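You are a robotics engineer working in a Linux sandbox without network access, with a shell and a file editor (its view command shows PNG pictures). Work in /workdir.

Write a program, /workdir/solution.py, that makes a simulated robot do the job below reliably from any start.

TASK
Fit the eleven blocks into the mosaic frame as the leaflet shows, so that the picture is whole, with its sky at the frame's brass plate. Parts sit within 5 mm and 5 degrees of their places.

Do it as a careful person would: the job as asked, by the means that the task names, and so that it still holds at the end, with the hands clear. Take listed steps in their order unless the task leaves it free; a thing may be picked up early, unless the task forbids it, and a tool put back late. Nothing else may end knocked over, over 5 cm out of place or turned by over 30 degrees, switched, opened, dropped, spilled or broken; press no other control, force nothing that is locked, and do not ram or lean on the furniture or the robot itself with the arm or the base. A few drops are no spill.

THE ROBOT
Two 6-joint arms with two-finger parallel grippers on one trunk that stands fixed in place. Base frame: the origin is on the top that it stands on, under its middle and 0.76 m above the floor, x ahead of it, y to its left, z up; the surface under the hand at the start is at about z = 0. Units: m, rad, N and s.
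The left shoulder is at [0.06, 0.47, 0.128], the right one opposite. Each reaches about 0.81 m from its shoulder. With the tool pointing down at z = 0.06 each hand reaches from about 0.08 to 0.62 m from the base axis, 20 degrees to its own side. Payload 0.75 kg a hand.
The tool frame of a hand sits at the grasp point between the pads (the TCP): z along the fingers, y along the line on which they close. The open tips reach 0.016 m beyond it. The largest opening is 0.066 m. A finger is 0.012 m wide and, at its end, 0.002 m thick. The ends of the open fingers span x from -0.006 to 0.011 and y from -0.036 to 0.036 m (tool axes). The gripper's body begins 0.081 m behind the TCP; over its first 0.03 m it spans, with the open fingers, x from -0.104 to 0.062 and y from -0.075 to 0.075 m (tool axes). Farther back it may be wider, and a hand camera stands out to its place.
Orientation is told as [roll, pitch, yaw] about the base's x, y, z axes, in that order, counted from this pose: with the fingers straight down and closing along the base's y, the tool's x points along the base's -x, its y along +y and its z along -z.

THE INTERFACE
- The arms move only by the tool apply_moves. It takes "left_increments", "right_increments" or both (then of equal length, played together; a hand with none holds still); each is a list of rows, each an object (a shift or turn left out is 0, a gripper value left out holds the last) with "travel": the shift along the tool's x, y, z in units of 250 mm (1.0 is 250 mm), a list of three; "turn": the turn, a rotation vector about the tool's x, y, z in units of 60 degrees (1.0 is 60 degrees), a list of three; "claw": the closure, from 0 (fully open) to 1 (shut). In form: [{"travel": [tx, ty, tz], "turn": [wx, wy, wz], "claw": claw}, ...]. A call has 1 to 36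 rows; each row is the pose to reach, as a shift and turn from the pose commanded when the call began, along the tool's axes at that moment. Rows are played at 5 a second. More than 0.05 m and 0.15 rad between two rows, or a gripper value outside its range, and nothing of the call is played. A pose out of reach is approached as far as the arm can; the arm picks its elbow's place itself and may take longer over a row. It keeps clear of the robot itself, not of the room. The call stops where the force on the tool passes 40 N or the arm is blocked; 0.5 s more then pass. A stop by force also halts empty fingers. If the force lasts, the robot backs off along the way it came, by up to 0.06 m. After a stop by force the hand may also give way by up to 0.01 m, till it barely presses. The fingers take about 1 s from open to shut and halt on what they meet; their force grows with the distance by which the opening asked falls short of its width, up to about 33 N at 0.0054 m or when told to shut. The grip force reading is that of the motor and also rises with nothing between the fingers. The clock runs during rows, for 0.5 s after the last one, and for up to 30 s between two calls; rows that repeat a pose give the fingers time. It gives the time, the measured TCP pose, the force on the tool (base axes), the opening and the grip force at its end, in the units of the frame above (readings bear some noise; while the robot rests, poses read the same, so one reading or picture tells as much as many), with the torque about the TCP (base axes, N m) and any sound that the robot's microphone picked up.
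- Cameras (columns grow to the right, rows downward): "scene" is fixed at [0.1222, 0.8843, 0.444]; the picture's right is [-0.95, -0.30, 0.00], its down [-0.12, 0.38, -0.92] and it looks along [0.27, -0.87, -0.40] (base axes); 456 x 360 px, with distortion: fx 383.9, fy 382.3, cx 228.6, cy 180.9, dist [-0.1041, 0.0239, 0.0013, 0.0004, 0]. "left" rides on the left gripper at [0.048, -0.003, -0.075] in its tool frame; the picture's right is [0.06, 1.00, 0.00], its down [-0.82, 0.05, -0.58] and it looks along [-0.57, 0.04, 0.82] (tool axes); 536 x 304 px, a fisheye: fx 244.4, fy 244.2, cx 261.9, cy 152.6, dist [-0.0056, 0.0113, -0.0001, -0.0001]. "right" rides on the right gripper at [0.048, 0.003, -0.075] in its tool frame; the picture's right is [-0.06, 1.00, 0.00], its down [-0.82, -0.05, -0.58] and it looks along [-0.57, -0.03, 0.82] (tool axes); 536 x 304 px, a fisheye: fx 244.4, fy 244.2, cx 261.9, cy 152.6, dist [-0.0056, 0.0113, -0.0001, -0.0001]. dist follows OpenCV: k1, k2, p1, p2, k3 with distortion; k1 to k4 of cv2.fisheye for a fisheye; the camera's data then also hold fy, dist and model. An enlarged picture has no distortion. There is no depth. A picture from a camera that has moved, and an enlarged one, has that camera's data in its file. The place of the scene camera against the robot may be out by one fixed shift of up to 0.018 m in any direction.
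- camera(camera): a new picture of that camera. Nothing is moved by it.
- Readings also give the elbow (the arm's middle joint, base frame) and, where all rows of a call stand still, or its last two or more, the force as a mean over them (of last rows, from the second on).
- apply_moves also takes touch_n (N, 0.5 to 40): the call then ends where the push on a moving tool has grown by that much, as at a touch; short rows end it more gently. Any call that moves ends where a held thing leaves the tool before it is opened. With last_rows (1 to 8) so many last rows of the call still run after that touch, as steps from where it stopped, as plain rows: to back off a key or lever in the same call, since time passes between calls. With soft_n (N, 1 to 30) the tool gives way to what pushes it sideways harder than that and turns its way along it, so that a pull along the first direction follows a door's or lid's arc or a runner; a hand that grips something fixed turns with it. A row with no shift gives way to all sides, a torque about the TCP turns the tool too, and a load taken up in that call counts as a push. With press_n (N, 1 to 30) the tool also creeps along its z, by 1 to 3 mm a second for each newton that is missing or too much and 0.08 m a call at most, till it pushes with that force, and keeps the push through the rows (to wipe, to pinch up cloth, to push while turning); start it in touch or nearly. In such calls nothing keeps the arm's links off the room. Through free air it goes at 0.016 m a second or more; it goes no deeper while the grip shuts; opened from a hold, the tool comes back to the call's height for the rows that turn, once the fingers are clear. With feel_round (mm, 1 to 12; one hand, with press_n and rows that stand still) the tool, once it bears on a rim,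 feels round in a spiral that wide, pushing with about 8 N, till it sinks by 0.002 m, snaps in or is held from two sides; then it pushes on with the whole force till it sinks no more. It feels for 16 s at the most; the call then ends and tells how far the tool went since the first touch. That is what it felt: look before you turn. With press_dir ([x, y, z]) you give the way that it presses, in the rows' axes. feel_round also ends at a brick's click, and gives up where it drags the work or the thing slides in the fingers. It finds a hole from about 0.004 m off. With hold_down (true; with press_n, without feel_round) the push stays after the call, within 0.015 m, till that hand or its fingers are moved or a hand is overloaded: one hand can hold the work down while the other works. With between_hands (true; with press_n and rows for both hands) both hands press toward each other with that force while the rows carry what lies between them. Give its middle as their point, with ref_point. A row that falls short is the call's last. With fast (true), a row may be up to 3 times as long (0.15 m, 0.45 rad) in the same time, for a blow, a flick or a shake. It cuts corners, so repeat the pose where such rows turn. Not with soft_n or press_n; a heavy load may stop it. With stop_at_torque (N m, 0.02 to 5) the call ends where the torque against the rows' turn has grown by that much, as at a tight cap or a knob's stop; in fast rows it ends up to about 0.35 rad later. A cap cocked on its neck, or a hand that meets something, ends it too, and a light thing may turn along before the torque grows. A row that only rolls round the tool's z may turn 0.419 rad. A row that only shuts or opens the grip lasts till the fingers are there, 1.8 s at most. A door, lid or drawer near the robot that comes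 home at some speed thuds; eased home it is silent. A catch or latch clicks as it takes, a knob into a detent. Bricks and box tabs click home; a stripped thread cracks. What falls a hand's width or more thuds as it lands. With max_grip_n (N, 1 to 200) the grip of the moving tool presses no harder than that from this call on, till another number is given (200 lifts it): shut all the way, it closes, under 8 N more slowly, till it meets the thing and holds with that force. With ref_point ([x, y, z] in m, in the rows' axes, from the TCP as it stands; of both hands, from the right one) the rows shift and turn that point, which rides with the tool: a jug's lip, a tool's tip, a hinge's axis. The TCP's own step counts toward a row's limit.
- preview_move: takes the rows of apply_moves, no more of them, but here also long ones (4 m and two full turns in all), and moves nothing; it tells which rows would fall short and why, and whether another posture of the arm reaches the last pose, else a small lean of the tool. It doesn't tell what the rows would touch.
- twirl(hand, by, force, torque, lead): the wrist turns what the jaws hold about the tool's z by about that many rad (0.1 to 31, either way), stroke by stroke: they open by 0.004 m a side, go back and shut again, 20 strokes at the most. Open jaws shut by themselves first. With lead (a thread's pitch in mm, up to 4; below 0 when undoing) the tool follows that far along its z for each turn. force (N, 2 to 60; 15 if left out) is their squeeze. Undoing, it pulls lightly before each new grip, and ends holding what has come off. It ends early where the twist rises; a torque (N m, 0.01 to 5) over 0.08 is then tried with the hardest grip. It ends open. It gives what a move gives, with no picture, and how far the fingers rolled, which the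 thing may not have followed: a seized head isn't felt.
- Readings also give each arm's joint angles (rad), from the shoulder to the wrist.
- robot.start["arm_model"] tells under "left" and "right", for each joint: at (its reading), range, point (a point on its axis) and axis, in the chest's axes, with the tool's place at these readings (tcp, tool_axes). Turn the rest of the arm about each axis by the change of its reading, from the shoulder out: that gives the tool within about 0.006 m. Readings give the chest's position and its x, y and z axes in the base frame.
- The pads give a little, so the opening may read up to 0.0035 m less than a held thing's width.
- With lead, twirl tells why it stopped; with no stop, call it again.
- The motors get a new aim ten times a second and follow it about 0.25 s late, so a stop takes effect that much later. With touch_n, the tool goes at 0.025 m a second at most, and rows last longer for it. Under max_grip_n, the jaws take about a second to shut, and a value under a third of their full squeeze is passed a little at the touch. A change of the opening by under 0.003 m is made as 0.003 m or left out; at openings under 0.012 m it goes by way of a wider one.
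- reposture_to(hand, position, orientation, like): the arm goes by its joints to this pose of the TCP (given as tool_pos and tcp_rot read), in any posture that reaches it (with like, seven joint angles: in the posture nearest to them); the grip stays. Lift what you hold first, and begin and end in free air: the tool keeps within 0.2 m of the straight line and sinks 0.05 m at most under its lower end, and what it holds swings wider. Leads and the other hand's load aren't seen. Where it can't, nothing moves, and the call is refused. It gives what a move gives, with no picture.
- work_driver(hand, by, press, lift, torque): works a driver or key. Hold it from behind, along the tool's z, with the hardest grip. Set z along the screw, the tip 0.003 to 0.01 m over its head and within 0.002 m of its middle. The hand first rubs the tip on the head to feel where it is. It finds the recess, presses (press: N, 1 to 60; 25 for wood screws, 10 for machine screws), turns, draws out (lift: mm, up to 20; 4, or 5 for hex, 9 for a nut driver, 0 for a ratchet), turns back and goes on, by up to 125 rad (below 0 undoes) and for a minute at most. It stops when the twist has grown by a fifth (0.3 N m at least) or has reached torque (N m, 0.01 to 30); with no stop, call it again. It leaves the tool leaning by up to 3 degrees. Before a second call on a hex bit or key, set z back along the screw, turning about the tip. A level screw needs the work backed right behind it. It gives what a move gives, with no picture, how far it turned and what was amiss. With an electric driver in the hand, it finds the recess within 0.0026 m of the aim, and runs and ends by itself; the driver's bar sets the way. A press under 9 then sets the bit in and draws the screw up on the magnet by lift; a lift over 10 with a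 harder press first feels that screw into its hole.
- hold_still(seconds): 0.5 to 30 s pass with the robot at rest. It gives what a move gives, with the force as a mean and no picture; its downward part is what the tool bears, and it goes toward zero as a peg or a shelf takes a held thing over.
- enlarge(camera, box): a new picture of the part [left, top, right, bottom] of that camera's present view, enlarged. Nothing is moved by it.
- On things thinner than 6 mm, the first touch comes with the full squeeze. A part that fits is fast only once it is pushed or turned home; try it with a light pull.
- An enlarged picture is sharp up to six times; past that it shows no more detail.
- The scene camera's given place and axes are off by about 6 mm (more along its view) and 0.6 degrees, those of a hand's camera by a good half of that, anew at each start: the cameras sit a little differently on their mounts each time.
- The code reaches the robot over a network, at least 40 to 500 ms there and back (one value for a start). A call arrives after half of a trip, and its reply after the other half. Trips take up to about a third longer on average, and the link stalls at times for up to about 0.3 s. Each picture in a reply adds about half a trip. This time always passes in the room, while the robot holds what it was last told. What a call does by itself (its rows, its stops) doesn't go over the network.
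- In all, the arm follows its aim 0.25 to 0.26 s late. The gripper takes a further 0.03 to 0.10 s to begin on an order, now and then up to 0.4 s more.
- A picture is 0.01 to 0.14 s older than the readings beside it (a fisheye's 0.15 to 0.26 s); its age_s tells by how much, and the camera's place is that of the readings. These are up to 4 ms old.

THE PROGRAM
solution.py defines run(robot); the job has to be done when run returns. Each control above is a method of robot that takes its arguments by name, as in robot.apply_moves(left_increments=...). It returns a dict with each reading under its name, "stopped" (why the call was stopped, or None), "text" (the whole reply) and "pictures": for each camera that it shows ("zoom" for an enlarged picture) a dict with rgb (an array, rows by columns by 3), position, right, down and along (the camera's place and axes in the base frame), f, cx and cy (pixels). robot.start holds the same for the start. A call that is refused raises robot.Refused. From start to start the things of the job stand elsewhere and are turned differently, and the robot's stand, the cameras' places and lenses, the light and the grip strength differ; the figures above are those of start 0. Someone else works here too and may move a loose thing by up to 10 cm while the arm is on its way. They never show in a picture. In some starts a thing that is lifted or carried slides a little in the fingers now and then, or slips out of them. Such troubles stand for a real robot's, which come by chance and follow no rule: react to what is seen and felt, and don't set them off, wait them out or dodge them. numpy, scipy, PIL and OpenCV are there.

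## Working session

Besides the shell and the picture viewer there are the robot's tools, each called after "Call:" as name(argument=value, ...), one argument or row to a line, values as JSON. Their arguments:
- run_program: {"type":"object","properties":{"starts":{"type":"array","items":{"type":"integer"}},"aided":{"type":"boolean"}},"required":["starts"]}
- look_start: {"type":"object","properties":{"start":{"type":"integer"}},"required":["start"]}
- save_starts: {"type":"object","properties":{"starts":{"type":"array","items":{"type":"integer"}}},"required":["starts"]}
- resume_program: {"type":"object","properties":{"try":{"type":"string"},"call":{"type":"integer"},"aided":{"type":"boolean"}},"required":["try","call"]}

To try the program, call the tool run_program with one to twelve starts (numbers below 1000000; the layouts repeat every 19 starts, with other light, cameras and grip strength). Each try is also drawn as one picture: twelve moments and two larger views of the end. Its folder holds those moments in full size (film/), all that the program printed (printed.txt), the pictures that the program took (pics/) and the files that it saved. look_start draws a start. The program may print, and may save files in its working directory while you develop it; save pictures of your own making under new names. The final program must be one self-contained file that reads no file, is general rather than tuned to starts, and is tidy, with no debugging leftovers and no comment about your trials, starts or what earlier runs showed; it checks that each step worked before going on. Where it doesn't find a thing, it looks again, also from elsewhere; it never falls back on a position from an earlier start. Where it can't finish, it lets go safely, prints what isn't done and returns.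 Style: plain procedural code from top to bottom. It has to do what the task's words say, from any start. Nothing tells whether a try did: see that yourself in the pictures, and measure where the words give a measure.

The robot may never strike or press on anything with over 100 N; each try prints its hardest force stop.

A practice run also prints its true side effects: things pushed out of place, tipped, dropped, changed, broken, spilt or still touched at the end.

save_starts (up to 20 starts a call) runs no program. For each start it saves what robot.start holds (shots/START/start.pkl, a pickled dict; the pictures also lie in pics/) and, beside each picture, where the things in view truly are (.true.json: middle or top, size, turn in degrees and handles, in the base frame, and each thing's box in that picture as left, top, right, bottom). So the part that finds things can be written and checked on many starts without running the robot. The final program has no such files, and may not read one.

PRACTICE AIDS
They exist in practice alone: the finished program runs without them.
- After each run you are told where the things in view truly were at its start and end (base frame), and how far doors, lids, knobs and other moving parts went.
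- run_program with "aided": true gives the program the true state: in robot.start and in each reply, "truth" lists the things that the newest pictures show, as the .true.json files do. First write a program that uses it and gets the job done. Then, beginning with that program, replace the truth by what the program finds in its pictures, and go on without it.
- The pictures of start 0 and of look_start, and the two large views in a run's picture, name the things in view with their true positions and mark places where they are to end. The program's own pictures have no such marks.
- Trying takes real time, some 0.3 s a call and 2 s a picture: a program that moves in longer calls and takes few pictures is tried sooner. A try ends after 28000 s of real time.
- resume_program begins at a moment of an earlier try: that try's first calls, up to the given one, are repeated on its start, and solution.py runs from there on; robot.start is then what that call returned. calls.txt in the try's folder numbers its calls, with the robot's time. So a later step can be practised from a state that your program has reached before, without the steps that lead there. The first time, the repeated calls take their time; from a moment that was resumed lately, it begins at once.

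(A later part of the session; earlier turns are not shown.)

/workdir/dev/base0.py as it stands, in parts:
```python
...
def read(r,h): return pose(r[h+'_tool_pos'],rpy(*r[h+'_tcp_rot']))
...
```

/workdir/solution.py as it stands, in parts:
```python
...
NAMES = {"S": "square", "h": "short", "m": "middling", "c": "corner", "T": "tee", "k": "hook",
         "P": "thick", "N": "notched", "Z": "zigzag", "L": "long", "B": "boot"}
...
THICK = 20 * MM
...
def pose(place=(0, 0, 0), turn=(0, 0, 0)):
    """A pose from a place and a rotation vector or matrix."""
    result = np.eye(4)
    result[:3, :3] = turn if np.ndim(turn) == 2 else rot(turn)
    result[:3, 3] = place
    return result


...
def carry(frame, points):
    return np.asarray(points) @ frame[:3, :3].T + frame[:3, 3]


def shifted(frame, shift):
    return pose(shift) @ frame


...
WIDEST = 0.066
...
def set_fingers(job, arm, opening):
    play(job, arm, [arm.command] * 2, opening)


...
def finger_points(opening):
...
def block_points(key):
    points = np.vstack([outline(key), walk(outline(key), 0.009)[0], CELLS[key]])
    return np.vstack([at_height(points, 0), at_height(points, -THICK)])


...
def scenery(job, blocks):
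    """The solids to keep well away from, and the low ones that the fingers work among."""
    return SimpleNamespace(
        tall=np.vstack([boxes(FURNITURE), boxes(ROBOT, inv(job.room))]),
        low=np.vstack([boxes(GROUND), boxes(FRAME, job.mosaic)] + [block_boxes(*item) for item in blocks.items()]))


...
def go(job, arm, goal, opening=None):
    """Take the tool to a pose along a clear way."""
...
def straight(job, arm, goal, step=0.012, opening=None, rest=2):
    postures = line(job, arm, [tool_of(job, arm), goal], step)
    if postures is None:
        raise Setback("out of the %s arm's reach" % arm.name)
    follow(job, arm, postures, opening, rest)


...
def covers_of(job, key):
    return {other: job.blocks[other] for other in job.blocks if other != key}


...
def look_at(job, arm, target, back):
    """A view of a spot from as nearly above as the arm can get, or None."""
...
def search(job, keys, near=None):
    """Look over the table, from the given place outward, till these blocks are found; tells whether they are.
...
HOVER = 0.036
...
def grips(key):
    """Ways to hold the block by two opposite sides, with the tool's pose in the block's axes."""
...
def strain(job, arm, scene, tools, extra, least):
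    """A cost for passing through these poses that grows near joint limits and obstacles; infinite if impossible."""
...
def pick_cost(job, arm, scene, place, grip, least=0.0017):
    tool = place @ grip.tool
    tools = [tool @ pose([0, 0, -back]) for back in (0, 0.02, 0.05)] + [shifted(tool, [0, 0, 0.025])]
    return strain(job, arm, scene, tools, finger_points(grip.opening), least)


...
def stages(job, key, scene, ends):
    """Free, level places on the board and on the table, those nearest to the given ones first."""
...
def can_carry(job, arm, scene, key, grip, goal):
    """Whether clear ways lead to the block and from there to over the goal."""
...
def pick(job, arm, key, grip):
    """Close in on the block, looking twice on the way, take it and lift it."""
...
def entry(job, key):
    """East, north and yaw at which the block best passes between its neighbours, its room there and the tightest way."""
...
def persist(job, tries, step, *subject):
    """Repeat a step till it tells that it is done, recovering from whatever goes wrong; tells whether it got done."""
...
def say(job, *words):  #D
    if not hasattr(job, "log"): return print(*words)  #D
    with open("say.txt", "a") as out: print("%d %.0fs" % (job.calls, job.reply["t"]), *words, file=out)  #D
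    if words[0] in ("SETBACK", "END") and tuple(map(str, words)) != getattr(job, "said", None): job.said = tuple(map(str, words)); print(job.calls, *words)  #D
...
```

Call:
run_program(
  starts=[101,105,106,107,111,112,113,114,116,117,119,122],
  aided=true,
)

```text
start 101: the program ran to its end; ended at 713 s after 527 calls; force stops 0; side effects: none; picture: runs/030_start101/film.png
truly, at the start (base frame, m): square mosaic block middle [0.219, -0.487, 0.017], turned -172.0 degrees; short mosaic block middle [0.396, -0.512, 0.014], turned 91.0 degrees; middling mosaic block middle [0.401, -0.405, 0.019], turned 7.0 degrees; corner mosaic block middle [0.229, -0.379, 0.019], turned -8.0 degrees; hook mosaic block middle [0.281, -0.281, 0.019], turned 101.0 degrees; tee mosaic block middle [0.408, 0.085, 0.019], turned 89.0 degrees; notched mosaic block middle [0.292, 0.173, 0.019], turned -88.0 degrees; thick mosaic block middle [0.408, -0.285, 0.019], turned 91.0 degrees; long mosaic block middle [0.267, 0.319, 0.016], turned 135.0 degrees; zigzag mosaic block middle [0.292, 0.085, 0.019], turned -92.0 degrees; boot mosaic block middle [0.408, 0.173, 0.019], turned 90.0 degrees; mosaic frame middle [0.35, -0.1, 0.021], turned -90.0 degrees; mosaic work board middle [0.35, -0.1, 0.008], turned -90.0 degrees; drying box door middle [0.501, -0.326, 0.127], turned to 0.0 degrees (shut 0.0, open 110.0); mosaic leaflet middle [0.555, 0.08, 0.143], turned -90.0 degrees; paint cup middle [0.42, 0.35, 0.03], turned -90.0 degrees
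truly, at the end (base frame, m): square mosaic block middle [0.408, -0.027, 0.031], turned -90.0 degrees; short mosaic block middle [0.408, -0.068, 0.031], turned -90.0 degrees; middling mosaic block middle [0.394, -0.095, 0.031], turned -90.0 degrees; corner mosaic block middle [0.408, -0.137, 0.031], turned -90.0 degrees; hook mosaic block middle [0.394, -0.168, 0.031], turned -90.0 degrees; tee mosaic block middle [0.339, -0.027, 0.031], turned -90.0 degrees; notched mosaic block middle [0.339, -0.054, 0.031], turned -90.0 degrees; thick mosaic block middle [0.339, -0.137, 0.031], turned -90.0 degrees; long mosaic block middle [0.283, -0.055, 0.031], turned -90.0 degrees; zigzag mosaic block middle [0.311, -0.11, 0.031], turned -89.0 degrees; boot mosaic block middle [0.311, -0.166, 0.031], turned -89.0 degrees; drying box door middle [0.501, -0.326, 0.127], turned to 0.0 degrees (shut 0.0, open 110.0); paint cup middle [0.42, 0.35, 0.03], turned -90.0 degrees; glue bowl middle [0.42, 0.465, 0.021], turned -90.0 degrees; drying box knob middle [0.494, -0.504, 0.08], turned to -35.0 degrees (shut -35.0, open 35.0); bead jar lid middle [0.57, 0.36, 0.087], turned -90.0 degrees
truly, parts that move: drying box door turns from 0 (shut) to 110 (open) degrees: 0 at the start, 0 to 0 on the way, 0 at the end; drying box knob turns from -35 (shut) to 35 (open) degrees: -35 at the start, -35 to -35 on the way, -35 at the end
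The picture is whole.
527 END kBcPZmhLNTS worst 2.5 mm 1.0 deg

start 105: the program ran to its end; ended at 676 s after 491 calls; force stops 0; side effects: none; picture: runs/030_start105/film.png
truly, at the start (base frame, m): square mosaic block middle [0.253, -0.46, 0.019], turned -60.0 degrees; middling mosaic block middle [0.451, -0.355, 0.019], turned -81.0 degrees; corner mosaic block middle [0.238, -0.376, 0.019], turned 167.0 degrees; hook mosaic block middle [0.32, -0.329, 0.019], turned -1.0 degrees; tee mosaic block middle [0.408, 0.085, 0.019], turned 89.0 degrees; notched mosaic block middle [0.292, 0.173, 0.019], turned -88.0 degrees; thick mosaic block middle [0.408, -0.285, 0.019], turned 91.0 degrees; long mosaic block middle [0.292, 0.258, 0.019], turned -15.0 degrees; zigzag mosaic block middle [0.296, 0.098, 0.019], turned -89.0 degrees; boot mosaic block middle [0.408, 0.173, 0.019], turned 90.0 degrees; mosaic frame middle [0.35, -0.1, 0.021], turned -90.0 degrees; mosaic work board middle [0.35, -0.1, 0.008], turned -90.0 degrees; drying box door middle [0.501, -0.326, 0.127], turned to 0.0 degrees (shut 0.0, open 110.0); mosaic leaflet middle [0.555, 0.08, 0.143], turned -90.0 degrees; drying box knob middle [0.494, -0.504, 0.08], turned to -35.0 degrees (shut -35.0, open 35.0); paint cup middle [0.42, 0.35, 0.03], turned -90.0 degrees
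truly, at the end (base frame, m): square mosaic block middle [0.41, -0.025, 0.031], turned -90.0 degrees; short mosaic block middle [0.41, -0.067, 0.031], turned -90.0 degrees; middling mosaic block middle [0.396, -0.094, 0.031], turned -90.0 degrees; corner mosaic block middle [0.41, -0.138, 0.031], turned -90.0 degrees; hook mosaic block middle [0.396, -0.167, 0.031], turned -90.0 degrees; tee mosaic block middle [0.341, -0.026, 0.031], turned -90.0 degrees; notched mosaic block middle [0.341, -0.053, 0.031], turned -90.0 degrees; thick mosaic block middle [0.341, -0.135, 0.031], turned -90.0 degrees; long mosaic block middle [0.285, -0.053, 0.031], turned -90.0 degrees; zigzag mosaic block middle [0.313, -0.108, 0.031], turned -90.0 degrees; boot mosaic block middle [0.312, -0.163, 0.031], turned -90.0 degrees; drying box door middle [0.501, -0.326, 0.127], turned to -0.0 degrees (shut 0.0, open 110.0); paint cup middle [0.42, 0.35, 0.03], turned -90.0 degrees; glue bowl middle [0.42, 0.465, 0.021], turned -90.0 degrees; drying box knob middle [0.494, -0.504, 0.08], turned to -35.0 degrees (shut -35.0, open 35.0); bead jar lid middle [0.57, 0.36, 0.087], turned -90.0 degrees
truly, parts that move: drying box door turns from 0 (shut) to 110 (open) degrees: 0 at the start, 0 to 0 on the way, -0 at the end; drying box knob turns from -35 (shut) to 35 (open) degrees: -35 at the start, -35 to -35 on the way, -35 at the end
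78 SETBACK no clear way for the right arm
426 SETBACK the boot block lies differently than was thought
The picture is whole.
491 END kBPcZmhLNTS worst 3.9 mm 0.9 deg

start 106: the program ran to its end; ended at 718 s after 493 calls; force stops 0; side effects: none; picture: runs/030_start106/film.png
truly, at the start (base frame, m): square mosaic block middle [0.233, -0.481, 0.015], turned -42.0 degrees; short mosaic block middle [0.345, -0.404, 0.019], turned 97.0 degrees; middling mosaic block middle [0.358, -0.32, 0.019], turned 92.0 degrees; corner mosaic block middle [0.24, -0.32, 0.019], turned -2.0 degrees; hook mosaic block middle [0.19, -0.233, 0.019], turned -178.0 degrees; tee mosaic block middle [0.358, 0.135, 0.019], turned 89.0 degrees; notched mosaic block middle [0.242, 0.223, 0.019], turned -88.0 degrees; thick mosaic block middle [0.358, -0.235, 0.019], turned 91.0 degrees; long mosaic block middle [0.32, 0.302, 0.019], turned 180.0 degrees; zigzag mosaic block middle [0.242, 0.135, 0.019], turned -92.0 degrees; boot mosaic block middle [0.358, 0.223, 0.019], turned 90.0 degrees; drying box door middle [0.451, -0.276, 0.127], turned to 0.0 degrees (shut 0.0, open 110.0); mosaic leaflet middle [0.505, 0.13, 0.143], turned -90.0 degrees; drying box knob middle [0.444, -0.454, 0.08], turned to -35.0 degrees (shut -35.0, open 35.0); mosaic frame middle [0.3, -0.05, 0.021], turned -90.0 degrees; mosaic work board middle [0.3, -0.05, 0.008], turned -90.0 degrees
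truly, at the end (base frame, m): square mosaic block middle [0.36, 0.029, 0.031], turned -90.0 degrees; short mosaic block middle [0.36, -0.012, 0.031], turned -90.0 degrees; middling mosaic block middle [0.346, -0.042, 0.031], turned -91.0 degrees; corner mosaic block middle [0.361, -0.085, 0.031], turned -89.0 degrees; hook mosaic block middle [0.347, -0.113, 0.031], turned -90.0 degrees; tee mosaic block middle [0.291, 0.028, 0.031], turned -90.0 degrees; notched mosaic block middle [0.291, 0.001, 0.031], turned -90.0 degrees; thick mosaic block middle [0.291, -0.083, 0.031], turned -90.0 degrees; long mosaic block middle [0.235, 0.0, 0.031], turned -90.0 degrees; zigzag mosaic block middle [0.262, -0.055, 0.031], turned -90.0 degrees; boot mosaic block middle [0.263, -0.111, 0.031], turned -90.0 degrees; paint cup middle [0.37, 0.4, 0.03], turned -90.0 degrees; drying box knob middle [0.444, -0.454, 0.08], turned to -35.0 degrees (shut -35.0, open 35.0); drying box door middle [0.451, -0.276, 0.127], turned to 0.0 degrees (shut 0.0, open 110.0); glue bowl middle [0.37, 0.515, 0.021], turned -90.0 degrees; drying box plug middle [0.37, -0.648, 0.16], turned -180.0 degrees
truly, parts that move: drying box door turns from 0 (shut) to 110 (open) degrees: 0 at the start, 0 to 0 on the way, 0 at the end; drying box knob turns from -35 (shut) to 35 (open) degrees: -35 at the start, -35 to -35 on the way, -35 at the end
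The picture is whole.
493 END kBcPZmhLNTS worst 2.4 mm 1.4 deg

start 107: the program ran to its end; ended at 725 s after 503 calls; force stops 0; side effects: none; picture: runs/030_start107/film.png
truly, at the start (base frame, m): square mosaic block middle [0.264, -0.528, 0.015], turned -141.0 degrees; short mosaic block middle [0.39, -0.515, 0.014], turned 92.0 degrees; middling mosaic block middle [0.436, -0.358, 0.019], turned -61.0 degrees; corner mosaic block middle [0.29, -0.37, 0.019], turned -2.0 degrees; hook mosaic block middle [0.283, -0.278, 0.019], turned 159.0 degrees; tee mosaic block middle [0.425, 0.06, 0.019], turned -90.0 degrees; notched mosaic block middle [0.292, 0.173, 0.019], turned -88.0 degrees; thick mosaic block middle [0.408, -0.285, 0.019], turned 91.0 degrees; long mosaic block middle [0.269, 0.293, 0.019], turned -52.0 degrees; zigzag mosaic block middle [0.292, 0.085, 0.019], turned -92.0 degrees; boot mosaic block middle [0.408, 0.173, 0.019], turned 90.0 degrees; mosaic leaflet middle [0.555, 0.08, 0.143], turned -90.0 degrees; drying box door middle [0.501, -0.326, 0.127], turned to 0.0 degrees (shut 0.0, open 110.0); mosaic frame middle [0.35, -0.1, 0.021], turned -90.0 degrees; mosaic work board middle [0.35, -0.1, 0.008], turned -90.0 degrees; drying box knob middle [0.494, -0.504, 0.08], turned to -35.0 degrees (shut -35.0, open 35.0)
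truly, at the end (base frame, m): square mosaic block middle [0.408, -0.028, 0.031], turned -90.0 degrees; short mosaic block middle [0.408, -0.07, 0.031], turned -90.0 degrees; middling mosaic block middle [0.394, -0.098, 0.031], turned -91.0 degrees; corner mosaic block middle [0.408, -0.141, 0.031], turned -90.0 degrees; hook mosaic block middle [0.394, -0.17, 0.031], turned -90.0 degrees; tee mosaic block middle [0.339, -0.028, 0.031], turned -90.0 degrees; notched mosaic block middle [0.338, -0.056, 0.031], turned -90.0 degrees; thick mosaic block middle [0.338, -0.139, 0.031], turned -90.0 degrees; long mosaic block middle [0.283, -0.056, 0.031], turned -90.0 degrees; zigzag mosaic block middle [0.31, -0.112, 0.031], turned -90.0 degrees; boot mosaic block middle [0.309, -0.168, 0.031], turned -90.0 degrees; drying box door middle [0.501, -0.326, 0.127], turned to 0.0 degrees (shut 0.0, open 110.0); paint cup middle [0.42, 0.35, 0.03], turned -90.0 degrees; glue bowl middle [0.42, 0.465, 0.021], turned -90.0 degrees; drying box knob middle [0.494, -0.504, 0.08], turned to -35.0 degrees (shut -35.0, open 35.0); bead jar lid middle [0.57, 0.36, 0.087], turned -90.0 degrees
truly, parts that move: drying box door turns from 0 (shut) to 110 (open) degrees: 0 at the start, 0 to 0 on the way, 0 at the end; drying box knob turns from -35 (shut) to 35 (open) degrees: -35 at the start, -35 to -35 on the way, -35 at the end
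196 SETBACK the left arm was stopped: stopped in row 4 (left hand): the held thing left the tool; the commanded pose is now the measured one
237 SETBACK the hook block lies differently than was thought
The picture is whole.
503 END kBcPZmhLNTS worst 2.6 mm 1.1 deg

start 111: the program ran to its end; ended at 973 s after 535 calls; force stops 0; side effects: none; picture: runs/030_start111/film.png
truly, at the start (base frame, m): square mosaic block middle [0.25, -0.468, 0.01], turned -71.0 degrees; short mosaic block middle [0.353, -0.387, 0.019], turned 100.0 degrees; middling mosaic block middle [0.408, -0.27, 0.019], turned 92.0 degrees; corner mosaic block middle [0.17, -0.332, 0.01], turned -56.0 degrees; hook mosaic block middle [0.278, -0.207, 0.019], turned -64.0 degrees; tee mosaic block middle [0.408, 0.185, 0.019], turned 89.0 degrees; notched mosaic block middle [0.292, 0.273, 0.019], turned -88.0 degrees; thick mosaic block middle [0.408, -0.185, 0.019], turned 91.0 degrees; long mosaic block middle [0.266, 0.383, 0.019], turned 40.0 degrees; zigzag mosaic block middle [0.302, 0.166, 0.019], turned -84.0 degrees; boot mosaic block middle [0.427, 0.319, 0.019], turned 178.0 degrees; drying box door middle [0.501, -0.226, 0.127], turned to 0.0 degrees (shut 0.0, open 110.0); mosaic frame middle [0.35, 0.0, 0.021], turned -90.0 degrees; mosaic work board middle [0.35, 0.0, 0.008], turned -90.0 degrees; mosaic leaflet middle [0.555, 0.18, 0.143], turned -90.0 degrees; paint cup middle [0.42, 0.45, 0.03], turned -90.0 degrees
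truly, at the end (base frame, m): square mosaic block middle [0.411, 0.077, 0.031], turned -90.0 degrees; short mosaic block middle [0.411, 0.036, 0.031], turned -90.0 degrees; middling mosaic block middle [0.397, 0.007, 0.031], turned -90.0 degrees; corner mosaic block middle [0.411, -0.036, 0.031], turned -89.0 degrees; hook mosaic block middle [0.397, -0.065, 0.031], turned -90.0 degrees; tee mosaic block middle [0.341, 0.076, 0.031], turned -90.0 degrees; notched mosaic block middle [0.341, 0.049, 0.031], turned -90.0 degrees; thick mosaic block middle [0.341, -0.034, 0.031], turned -90.0 degrees; long mosaic block middle [0.285, 0.048, 0.031], turned -90.0 degrees; zigzag mosaic block middle [0.312, -0.007, 0.031], turned -90.0 degrees; boot mosaic block middle [0.312, -0.062, 0.031], turned -90.0 degrees; paint cup middle [0.42, 0.45, 0.03], turned -90.0 degrees; drying box plug middle [0.42, -0.598, 0.16], turned 180.0 degrees; drying box knob middle [0.494, -0.404, 0.08], turned to -35.0 degrees (shut -35.0, open 35.0); drying box door middle [0.501, -0.226, 0.127], turned to 0.0 degrees (shut 0.0, open 110.0); glue bowl middle [0.42, 0.565, 0.021], turned -90.0 degrees
truly, parts that move: drying box door turns from 0 (shut) to 110 (open) degrees: 0 at the start, 0 to 0 on the way, 0 at the end; drying box knob turns from -35 (shut) to 35 (open) degrees: -35 at the start, -35 to -35 on the way, -35 at the end
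181 SETBACK the corner block lies differently than was thought
The picture is whole.
535 END kBcPZmhLNTS worst 1.9 mm 0.9 deg

start 112: the program ran to its end; ended at 767 s after 471 calls; force stops 0; side effects: none; picture: runs/030_start112/film.png
truly, at the start (base frame, m): square mosaic block middle [0.264, -0.494, 0.019], turned 157.0 degrees; short mosaic block middle [0.431, -0.397, 0.019], turned -55.0 degrees; middling mosaic block middle [0.372, -0.373, 0.019], turned 179.0 degrees; corner mosaic block middle [0.215, -0.382, 0.017], turned -140.0 degrees; hook mosaic block middle [0.292, -0.285, 0.019], turned -89.0 degrees; tee mosaic block middle [0.408, 0.085, 0.019], turned 89.0 degrees; notched mosaic block middle [0.28, 0.163, 0.019], turned 101.0 degrees; thick mosaic block middle [0.408, -0.285, 0.019], turned 91.0 degrees; long mosaic block middle [0.281, 0.276, 0.019], turned 84.0 degrees; zigzag mosaic block middle [0.292, 0.085, 0.019], turned -92.0 degrees; boot mosaic block middle [0.408, 0.173, 0.019], turned 90.0 degrees; mosaic leaflet middle [0.555, 0.08, 0.143], turned -90.0 degrees; mosaic frame middle [0.35, -0.1, 0.021], turned -90.0 degrees; mosaic work board middle [0.35, -0.1, 0.008], turned -90.0 degrees; drying box door middle [0.501, -0.326, 0.127], turned to 0.0 degrees (shut 0.0, open 110.0); paint cup middle [0.42, 0.35, 0.03], turned -90.0 degrees
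truly, at the end (base frame, m): square mosaic block middle [0.41, -0.026, 0.031], turned -90.0 degrees; short mosaic block middle [0.409, -0.068, 0.031], turned -90.0 degrees; middling mosaic block middle [0.395, -0.095, 0.031], turned -90.0 degrees; corner mosaic block middle [0.41, -0.138, 0.031], turned -90.0 degrees; hook mosaic block middle [0.396, -0.167, 0.031], turned -90.0 degrees; tee mosaic block middle [0.34, -0.026, 0.031], turned -90.0 degrees; notched mosaic block middle [0.34, -0.053, 0.031], turned -90.0 degrees; thick mosaic block middle [0.34, -0.136, 0.031], turned -90.0 degrees; long mosaic block middle [0.283, -0.054, 0.031], turned -90.0 degrees; zigzag mosaic block middle [0.312, -0.109, 0.031], turned -90.0 degrees; boot mosaic block middle [0.312, -0.165, 0.031], turned -89.0 degrees; drying box door middle [0.501, -0.326, 0.127], turned to 0.0 degrees (shut 0.0, open 110.0); paint cup middle [0.42, 0.35, 0.03], turned -90.0 degrees; glue bowl middle [0.42, 0.465, 0.021], turned -90.0 degrees; drying box knob middle [0.494, -0.504, 0.08], turned to -35.0 degrees (shut -35.0, open 35.0); bead jar lid middle [0.57, 0.36, 0.087], turned -90.0 degrees
truly, parts that move: drying box door turns from 0 (shut) to 110 (open) degrees: 0 at the start, 0 to 0 on the way, 0 at the end; drying box knob turns from -35 (shut) to 35 (open) degrees: -35 at the start, -35 to -35 on the way, -35 at the end
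74 SETBACK the right arm was stopped: stopped in row 5 (right hand): the held thing left the tool; the commanded pose is now the measured one
The picture is whole.
471 END kBPcZmhLNST worst 5.5 mm 1.3 deg

start 113: the program ran to its end; ended at 706 s after 488 calls; force stops 0; side effects: none; picture: runs/030_start113/film.png
truly, at the start (base frame, m): square mosaic block middle [0.274, -0.57, 0.01], turned 35.0 degrees; short mosaic block middle [0.42, -0.487, 0.019], turned -115.0 degrees; middling mosaic block middle [0.408, -0.37, 0.019], turned 92.0 degrees; corner mosaic block middle [0.213, -0.447, 0.015], turned -83.0 degrees; hook mosaic block middle [0.292, -0.285, 0.019], turned -89.0 degrees; tee mosaic block middle [0.408, 0.085, 0.019], turned 89.0 degrees; notched mosaic block middle [0.292, 0.173, 0.019], turned -88.0 degrees; thick mosaic block middle [0.408, -0.285, 0.019], turned 91.0 degrees; long mosaic block middle [0.343, 0.256, 0.019], turned -174.0 degrees; zigzag mosaic block middle [0.292, 0.085, 0.019], turned -92.0 degrees; boot mosaic block middle [0.408, 0.173, 0.019], turned 90.0 degrees; mosaic leaflet middle [0.555, 0.08, 0.143], turned -90.0 degrees; drying box door middle [0.501, -0.326, 0.127], turned to 0.0 degrees (shut 0.0, open 110.0); mosaic frame middle [0.35, -0.1, 0.021], turned -90.0 degrees; mosaic work board middle [0.35, -0.1, 0.008], turned -90.0 degrees; paint cup middle [0.42, 0.35, 0.03], turned -90.0 degrees
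truly, at the end (base frame, m): square mosaic block middle [0.409, -0.027, 0.031], turned -90.0 degrees; short mosaic block middle [0.409, -0.068, 0.031], turned -90.0 degrees; middling mosaic block middle [0.395, -0.097, 0.031], turned -89.0 degrees; corner mosaic block middle [0.409, -0.138, 0.031], turned -90.0 degrees; hook mosaic block middle [0.395, -0.168, 0.031], turned -90.0 degrees; tee mosaic block middle [0.34, -0.027, 0.031], turned -90.0 degrees; notched mosaic block middle [0.34, -0.055, 0.031], turned -90.0 degrees; thick mosaic block middle [0.34, -0.138, 0.031], turned -90.0 degrees; long mosaic block middle [0.284, -0.055, 0.031], turned -90.0 degrees; zigzag mosaic block middle [0.311, -0.111, 0.031], turned -90.0 degrees; boot mosaic block middle [0.311, -0.166, 0.031], turned -90.0 degrees; drying box door middle [0.501, -0.326, 0.127], turned to 0.0 degrees (shut 0.0, open 110.0); paint cup middle [0.42, 0.35, 0.03], turned -90.0 degrees; glue bowl middle [0.42, 0.465, 0.021], turned -90.0 degrees; drying box knob middle [0.494, -0.504, 0.08], turned to -35.0 degrees (shut -35.0, open 35.0); bead jar lid middle [0.57, 0.36, 0.087], turned -90.0 degrees
truly, parts that move: drying box door turns from 0 (shut) to 110 (open) degrees: 0 at the start, 0 to 0 on the way, 0 at the end; drying box knob turns from -35 (shut) to 35 (open) degrees: -35 at the start, -35 to -35 on the way, -35 at the end
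68 SETBACK the short block lies differently than was thought
196 SETBACK the tee block lies differently than was thought
The picture is whole.
488 END kBPcZmhLNTS worst 3.4 mm 0.6 deg

start 114: the program ran to its end; ended at 917 s after 601 calls; force stops 0; side effects: none; picture: runs/030_start114/film.png
truly, at the start (base frame, m): square mosaic block middle [0.257, -0.454, 0.01], turned -144.0 degrees; short mosaic block middle [0.407, -0.367, 0.019], turned -175.0 degrees; middling mosaic block middle [0.408, -0.27, 0.019], turned 92.0 degrees; corner mosaic block middle [0.209, -0.289, 0.015], turned -18.0 degrees; hook mosaic block middle [0.311, -0.197, 0.019], turned -89.0 degrees; tee mosaic block middle [0.408, 0.185, 0.019], turned 89.0 degrees; notched mosaic block middle [0.292, 0.273, 0.019], turned -88.0 degrees; thick mosaic block middle [0.408, -0.185, 0.019], turned 91.0 degrees; long mosaic block middle [0.303, 0.411, 0.018], turned 78.0 degrees; zigzag mosaic block middle [0.292, 0.185, 0.019], turned -92.0 degrees; boot mosaic block middle [0.408, 0.273, 0.019], turned 90.0 degrees; drying box door middle [0.501, -0.226, 0.127], turned to 0.0 degrees (shut 0.0, open 110.0); mosaic frame middle [0.35, 0.0, 0.021], turned -90.0 degrees; mosaic work board middle [0.35, 0.0, 0.008], turned -90.0 degrees; mosaic leaflet middle [0.555, 0.18, 0.143], turned -90.0 degrees; drying box knob middle [0.494, -0.404, 0.08], turned to -35.0 degrees (shut -35.0, open 35.0)
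truly, at the end (base frame, m): square mosaic block middle [0.412, 0.078, 0.031], turned -90.0 degrees; short mosaic block middle [0.413, 0.037, 0.031], turned -90.0 degrees; middling mosaic block middle [0.398, 0.008, 0.031], turned -89.0 degrees; corner mosaic block middle [0.413, -0.035, 0.031], turned -89.0 degrees; hook mosaic block middle [0.399, -0.063, 0.031], turned -90.0 degrees; tee mosaic block middle [0.343, 0.077, 0.031], turned -90.0 degrees; notched mosaic block middle [0.343, 0.049, 0.031], turned -90.0 degrees; thick mosaic block middle [0.343, -0.034, 0.031], turned -90.0 degrees; long mosaic block middle [0.287, 0.049, 0.031], turned -90.0 degrees; zigzag mosaic block middle [0.315, -0.006, 0.031], turned -90.0 degrees; boot mosaic block middle [0.315, -0.063, 0.031], turned -90.0 degrees; paint cup middle [0.42, 0.45, 0.03], turned -90.0 degrees; drying box plug middle [0.42, -0.598, 0.16], turned 180.0 degrees; drying box knob middle [0.494, -0.404, 0.08], turned to -35.0 degrees (shut -35.0, open 35.0); drying box door middle [0.501, -0.226, 0.127], turned to 0.0 degrees (shut 0.0, open 110.0); glue bowl middle [0.42, 0.565, 0.021], turned -90.0 degrees
truly, parts that move: drying box door turns from 0 (shut) to 110 (open) degrees: 0 at the start, 0 to 0 on the way, 0 at the end; drying box knob turns from -35 (shut) to 35 (open) degrees: -35 at the start, -35 to -35 on the way, -35 at the end
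197 SETBACK no clear way for the right arm
The picture is whole.
601 END kBcPZmhNLTS worst 2.6 mm 0.5 deg

start 116: the program ran to its end; ended at 733 s after 544 calls; force stops 0; side effects: none; picture: runs/030_start116/film.png
truly, at the start (base frame, m): square mosaic block middle [0.289, -0.426, 0.019], turned -66.0 degrees; short mosaic block middle [0.409, -0.42, 0.019], turned 73.0 degrees; middling mosaic block middle [0.398, -0.349, 0.019], turned 65.0 degrees; corner mosaic block middle [0.21, -0.325, 0.016], turned -163.0 degrees; hook mosaic block middle [0.295, -0.208, 0.019], turned 93.0 degrees; tee mosaic block middle [0.408, 0.135, 0.019], turned 89.0 degrees; notched mosaic block middle [0.292, 0.223, 0.019], turned -88.0 degrees; thick mosaic block middle [0.408, -0.235, 0.019], turned 91.0 degrees; long mosaic block middle [0.315, 0.3, 0.019], turned 1.0 degrees; zigzag mosaic block middle [0.292, 0.135, 0.019], turned -92.0 degrees; boot mosaic block middle [0.408, 0.223, 0.019], turned 90.0 degrees; mosaic leaflet middle [0.555, 0.13, 0.143], turned -90.0 degrees; drying box door middle [0.501, -0.276, 0.127], turned to 0.0 degrees (shut 0.0, open 110.0); mosaic frame middle [0.35, -0.05, 0.021], turned -90.0 degrees; mosaic work board middle [0.35, -0.05, 0.008], turned -90.0 degrees; paint cup middle [0.42, 0.4, 0.03], turned -90.0 degrees
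truly, at the end (base frame, m): square mosaic block middle [0.407, 0.022, 0.031], turned -90.0 degrees; short mosaic block middle [0.407, -0.02, 0.031], turned -89.0 degrees; middling mosaic block middle [0.393, -0.048, 0.031], turned -91.0 degrees; corner mosaic block middle [0.407, -0.091, 0.031], turned -90.0 degrees; hook mosaic block middle [0.393, -0.119, 0.031], turned -90.0 degrees; tee mosaic block middle [0.338, 0.022, 0.031], turned -90.0 degrees; notched mosaic block middle [0.338, -0.006, 0.031], turned -91.0 degrees; thick mosaic block middle [0.337, -0.089, 0.031], turned -91.0 degrees; long mosaic block middle [0.28, -0.006, 0.031], turned -90.0 degrees; zigzag mosaic block middle [0.309, -0.061, 0.031], turned -90.0 degrees; boot mosaic block middle [0.308, -0.117, 0.031], turned -90.0 degrees; paint cup middle [0.42, 0.4, 0.03], turned -90.0 degrees; drying box knob middle [0.494, -0.454, 0.08], turned to -35.0 degrees (shut -35.0, open 35.0); drying box door middle [0.501, -0.276, 0.127], turned to 0.0 degrees (shut 0.0, open 110.0); glue bowl middle [0.42, 0.515, 0.021], turned -90.0 degrees; drying box plug middle [0.42, -0.648, 0.16], turned 180.0 degrees
truly, parts that move: drying box door turns from 0 (shut) to 110 (open) degrees: 0 at the start, 0 to 0 on the way, 0 at the end; drying box knob turns from -35 (shut) to 35 (open) degrees: -35 at the start, -35 to -35 on the way, -35 at the end
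The picture is whole.
544 END kBcPZmhLNTS worst 1.8 mm 1.3 deg

start 117: the program ran to its end; ended at 766 s after 533 calls; force stops 0; side effects: none; picture: runs/030_start117/film.png
truly, at the start (base frame, m): square mosaic block middle [0.248, -0.389, 0.019], turned -141.0 degrees; short mosaic block middle [0.401, -0.366, 0.019], turned 142.0 degrees; middling mosaic block middle [0.408, -0.27, 0.019], turned 92.0 degrees; corner mosaic block middle [0.213, -0.285, 0.015], turned 176.0 degrees; hook mosaic block middle [0.272, -0.192, 0.019], turned 31.0 degrees; tee mosaic block middle [0.439, 0.179, 0.019], turned -1.0 degrees; notched mosaic block middle [0.292, 0.273, 0.019], turned -88.0 degrees; thick mosaic block middle [0.466, -0.178, 0.019], turned -178.0 degrees; long mosaic block middle [0.299, 0.402, 0.019], turned -30.0 degrees; zigzag mosaic block middle [0.292, 0.185, 0.019], turned -92.0 degrees; boot mosaic block middle [0.408, 0.273, 0.019], turned 90.0 degrees; mosaic frame middle [0.35, 0.0, 0.021], turned -90.0 degrees; drying box door middle [0.501, -0.226, 0.127], turned to -0.0 degrees (shut 0.0, open 110.0); mosaic work board middle [0.35, 0.0, 0.008], turned -90.0 degrees; mosaic leaflet middle [0.555, 0.18, 0.143], turned -90.0 degrees; drying box knob middle [0.494, -0.404, 0.08], turned to -35.0 degrees (shut -35.0, open 35.0)
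truly, at the end (base frame, m): square mosaic block middle [0.41, 0.075, 0.031], turned -90.0 degrees; short mosaic block middle [0.41, 0.034, 0.031], turned -90.0 degrees; middling mosaic block middle [0.396, 0.005, 0.031], turned -91.0 degrees; corner mosaic block middle [0.41, -0.038, 0.031], turned -90.0 degrees; hook mosaic block middle [0.396, -0.066, 0.031], turned -90.0 degrees; tee mosaic block middle [0.341, 0.075, 0.031], turned -90.0 degrees; notched mosaic block middle [0.341, 0.047, 0.031], turned -90.0 degrees; thick mosaic block middle [0.34, -0.036, 0.031], turned -90.0 degrees; long mosaic block middle [0.285, 0.047, 0.031], turned -90.0 degrees; zigzag mosaic block middle [0.312, -0.009, 0.031], turned -91.0 degrees; boot mosaic block middle [0.312, -0.064, 0.031], turned -90.0 degrees; paint cup middle [0.42, 0.45, 0.03], turned -90.0 degrees; drying box knob middle [0.494, -0.404, 0.08], turned to -35.0 degrees (shut -35.0, open 35.0); drying box plug middle [0.42, -0.598, 0.16], turned 180.0 degrees; drying box door middle [0.501, -0.226, 0.127], turned to -0.0 degrees (shut 0.0, open 110.0); glue bowl middle [0.42, 0.565, 0.021], turned -90.0 degrees
truly, parts that move: drying box door turns from 0 (shut) to 110 (open) degrees: -0 at the start, -0 to -0 on the way, -0 at the end; drying box knob turns from -35 (shut) to 35 (open) degrees: -35 at the start, -35 to -35 on the way, -35 at the end
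The picture is whole.
533 END kBcPZmhLNTS worst 2.3 mm 0.7 deg

start 119: the program ran to its end; ended at 908 s after 520 calls; force stops 0; side effects: none; picture: runs/030_start119/film.png
truly, at the start (base frame, m): square mosaic block middle [0.218, -0.477, 0.01], turned -150.0 degrees; short mosaic block middle [0.426, -0.41, 0.017], turned 15.0 degrees; middling mosaic block middle [0.408, -0.27, 0.019], turned 92.0 degrees; corner mosaic block middle [0.127, -0.247, 0.01], turned 148.0 degrees; hook mosaic block middle [0.292, -0.185, 0.019], turned -89.0 degrees; tee mosaic block middle [0.408, 0.185, 0.019], turned 89.0 degrees; notched mosaic block middle [0.292, 0.273, 0.019], turned -88.0 degrees; thick mosaic block middle [0.408, -0.185, 0.019], turned 91.0 degrees; long mosaic block middle [0.294, 0.381, 0.019], turned -59.0 degrees; zigzag mosaic block middle [0.292, 0.185, 0.019], turned -92.0 degrees; boot mosaic block middle [0.408, 0.273, 0.019], turned 90.0 degrees; drying box door middle [0.501, -0.226, 0.127], turned to 0.0 degrees (shut 0.0, open 110.0); mosaic frame middle [0.35, 0.0, 0.021], turned -90.0 degrees; mosaic leaflet middle [0.555, 0.18, 0.143], turned -90.0 degrees; mosaic work board middle [0.35, 0.0, 0.008], turned -90.0 degrees; drying box knob middle [0.494, -0.404, 0.08], turned to -35.0 degrees (shut -35.0, open 35.0)
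truly, at the end (base frame, m): square mosaic block middle [0.408, 0.072, 0.031], turned -90.0 degrees; short mosaic block middle [0.408, 0.031, 0.031], turned -90.0 degrees; middling mosaic block middle [0.394, 0.003, 0.031], turned -90.0 degrees; corner mosaic block middle [0.408, -0.04, 0.031], turned -90.0 degrees; hook mosaic block middle [0.394, -0.069, 0.031], turned -90.0 degrees; tee mosaic block middle [0.339, 0.072, 0.031], turned -90.0 degrees; notched mosaic block middle [0.339, 0.044, 0.031], turned -90.0 degrees; thick mosaic block middle [0.339, -0.041, 0.031], turned -90.0 degrees; long mosaic block middle [0.283, 0.044, 0.031], turned -91.0 degrees; zigzag mosaic block middle [0.311, -0.011, 0.031], turned -91.0 degrees; boot mosaic block middle [0.309, -0.068, 0.031], turned -90.0 degrees; drying box plug middle [0.42, -0.598, 0.16], turned 180.0 degrees; paint cup middle [0.42, 0.45, 0.03], turned -90.0 degrees; drying box knob middle [0.494, -0.404, 0.08], turned to -35.0 degrees (shut -35.0, open 35.0); drying box door middle [0.501, -0.226, 0.127], turned to 0.0 degrees (shut 0.0, open 110.0); glue bowl middle [0.42, 0.565, 0.021], turned -90.0 degrees
truly, parts that move: drying box door turns from 0 (shut) to 110 (open) degrees: 0 at the start, 0 to 0 on the way, 0 at the end; drying box knob turns from -35 (shut) to 35 (open) degrees: -35 at the start, -35 to -35 on the way, -35 at the end
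92 SETBACK the short block lies differently than was thought
The picture is whole.
520 END kBPcZmhLNTS worst 2.8 mm 1.0 deg

start 122: the program ran to its end; ended at 717 s after 464 calls; force stops 0; side effects: none; picture: runs/030_start122/film.png
truly, at the start (base frame, m): square mosaic block middle [0.239, -0.463, 0.017], turned 147.0 degrees; short mosaic block middle [0.387, -0.437, 0.019], turned 156.0 degrees; middling mosaic block middle [0.358, -0.32, 0.019], turned 92.0 degrees; corner mosaic block middle [0.197, -0.318, 0.019], turned 139.0 degrees; hook mosaic block middle [0.242, -0.235, 0.019], turned -89.0 degrees; tee mosaic block middle [0.358, 0.135, 0.019], turned 89.0 degrees; notched mosaic block middle [0.223, 0.234, 0.019], turned 16.0 degrees; thick mosaic block middle [0.358, -0.235, 0.019], turned 91.0 degrees; long mosaic block middle [0.269, 0.375, 0.016], turned 84.0 degrees; zigzag mosaic block middle [0.242, 0.135, 0.019], turned -92.0 degrees; boot mosaic block middle [0.363, 0.271, 0.019], turned 124.0 degrees; mosaic leaflet middle [0.505, 0.13, 0.143], turned -90.0 degrees; drying box door middle [0.451, -0.276, 0.127], turned to 0.0 degrees (shut 0.0, open 110.0); mosaic frame middle [0.3, -0.05, 0.021], turned -90.0 degrees; mosaic work board middle [0.3, -0.05, 0.008], turned -90.0 degrees; press screw middle [0.67, 0.119, 0.203], turned to 0.0 degrees (shut 0.0, open 1620.0)
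truly, at the end (base frame, m): square mosaic block middle [0.359, 0.025, 0.031], turned -90.0 degrees; short mosaic block middle [0.359, -0.016, 0.031], turned -90.0 degrees; middling mosaic block middle [0.345, -0.045, 0.031], turned -91.0 degrees; corner mosaic block middle [0.359, -0.089, 0.031], turned -90.0 degrees; hook mosaic block middle [0.345, -0.116, 0.031], turned -90.0 degrees; tee mosaic block middle [0.29, 0.025, 0.031], turned -90.0 degrees; notched mosaic block middle [0.29, -0.002, 0.031], turned -90.0 degrees; thick mosaic block middle [0.29, -0.085, 0.031], turned -91.0 degrees; long mosaic block middle [0.234, -0.003, 0.031], turned -90.0 degrees; zigzag mosaic block middle [0.261, -0.058, 0.031], turned -90.0 degrees; boot mosaic block middle [0.261, -0.114, 0.031], turned -90.0 degrees; paint cup middle [0.37, 0.4, 0.03], turned -90.0 degrees; drying box knob middle [0.444, -0.454, 0.08], turned to -35.0 degrees (shut -35.0, open 35.0); drying box door middle [0.451, -0.276, 0.127], turned to 0.0 degrees (shut 0.0, open 110.0); glue bowl middle [0.37, 0.515, 0.021], turned -90.0 degrees; bead jar lid middle [0.52, 0.41, 0.087], turned -90.0 degrees
truly, parts that move: drying box door turns from 0 (shut) to 110 (open) degrees: 0 at the start, 0 to 0 on the way, 0 at the end; press screw turns from 0 (shut) to 1620 (open) degrees: 0 at the start, 0 to 0 on the way, 0 at the end; drying box knob turns from -35 (shut) to 35 (open) degrees: -35 at the start, -35 to -35 on the way, -35 at the end
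359 SETBACK the long block lies differently than was thought
The picture is whole.
464 END kBcPZmhLNTS worst 2.1 mm 1.7 deg
```

```bash
cd /workdir
mkdir -p bak && cp -r src bak/030 && cat build.sh && cat > dev/h_drop.py <<'E'


def tumble(job, key, rng, over=None):
    """dev: drop a block in a random attitude"""
    if not search(job, [key], job.lost.get(key)): return True
    scene = scenery(job, job.blocks)
    takes = [(pick_cost(job, arm, scene, job.blocks[key], grip) + grip.cost * 0.2 + rng.random(), arm, grip) for grip in grips(key) for arm in job.arms]
    takes = sorted([t for t in takes if t[0] < 2.5], key=lambda t: t[0])
    rest = scenery(job, covers_of(job, key))
    places = stages(job, key, rest, [job.blocks[key]])[:400] if over is None else over
    for _ in range(3000):
        if not takes: return True
        cost, arm, grip = takes[rng.integers(min(len(takes), 20))]
        stage = places[rng.integers(len(places))]
        a = rng.uniform(0, 6.28)
        place = stage @ pose(turn=rng.uniform(1.25, 2.3) * np.array([np.cos(a), np.sin(a), 0]))
        place = shifted(place, [0, 0, stage[2, 3] - THICK - carry(place, block_points(key))[:, 2].min() + rng.uniform(0.012, 0.035)])
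        tool = place @ grip.tool
        if strain(job, arm, rest, [tool, tool @ pose([0, 0, -0.05])], finger_points(WIDEST), 0.01) < 0.5 and can_carry(job, arm, rest, key, grip, shifted(place, [0, 0, -HOVER])):
            break
    else:
        return True
    pick(job, arm, key, grip)
    go(job, arm, tool)
    set_fingers(job, arm, WIDEST)
    job.lost[key], arm.held = place[:3, 3], None
    straight(job, arm, tool @ pose([0, 0, -0.05]))
    say(job, "DROPPED", key)
    return True
E
cat > dev/h_data.py <<'E'


def views(job, key):
    near = job.lost[key]
    arm = job.arms[int(carry(job.room, near)[1] < 0)]
    for x, y, back in ((-0.02, 0, 0.2), (-0.11, 0, 0.2), (0.06, 0, 0.2), (-0.01, 0.07, 0.13), (-0.01, -0.07, 0.13)):
        view = look_at(job, arm, [near[0] + x, near[1] + y, 0.03], back)
        if view: view.entry["lost"] = (key, near)
        t = job.truth().get(NAMES[key] + " mosaic block")
        if t: last = t
    say(job, "TRUE", key, last)
    f = {t["name"]: t for t in job.robot.start["truth"]}["mosaic frame"]
    job.blocks[key] = pose([last["centre"][0] - f["centre"][0], last["centre"][1] - f["centre"][1], last["foot_top_z"][1]], [0, 0, np.radians(last["yaw"])])
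    return True


def assemble(job):
    persist(job, 2, stand_by)
    for arm in job.arms: persist(job, 3, calibrate, arm)
    persist(job, 2, search, list(NAMES))
    rng = np.random.default_rng(int(job.robot.start["pictures"]["left"]["rgb"].sum()))
    for key in NAMES:
        job.lost.pop(key, None)
        persist(job, 2, tumble, key, rng)
        if key in job.lost: persist(job, 1, views, key)
    return False
E
./build.sh && cat dev/h_drop.py dev/h_data.py >> solution.py && python -c "import ast;ast.parse(open('solution.py').read())"
```

```text
#!/bin/bash
# build.sh [final]: joins src/ into solution.py
cd /workdir
python - "$1" <<'PY'
import glob,sys,re
final=sys.argv[1]=='final'
parts=[open(f).read().rstrip('\n') for f in sorted(glob.glob('src/[a-z]_*.py'))]
text='\n\n\n'.join(parts)+'\n'
if final:
    text=''.join(l for l in text.splitlines(True) if not l.rstrip().endswith('#D'))
else:
    text+='\n\n'+open('src/0_debug.py').read()
open('solution.py','w').write(text)
compile(text,'solution.py','exec');print(len(text.splitlines()),'lines')
PY
1879 lines
```

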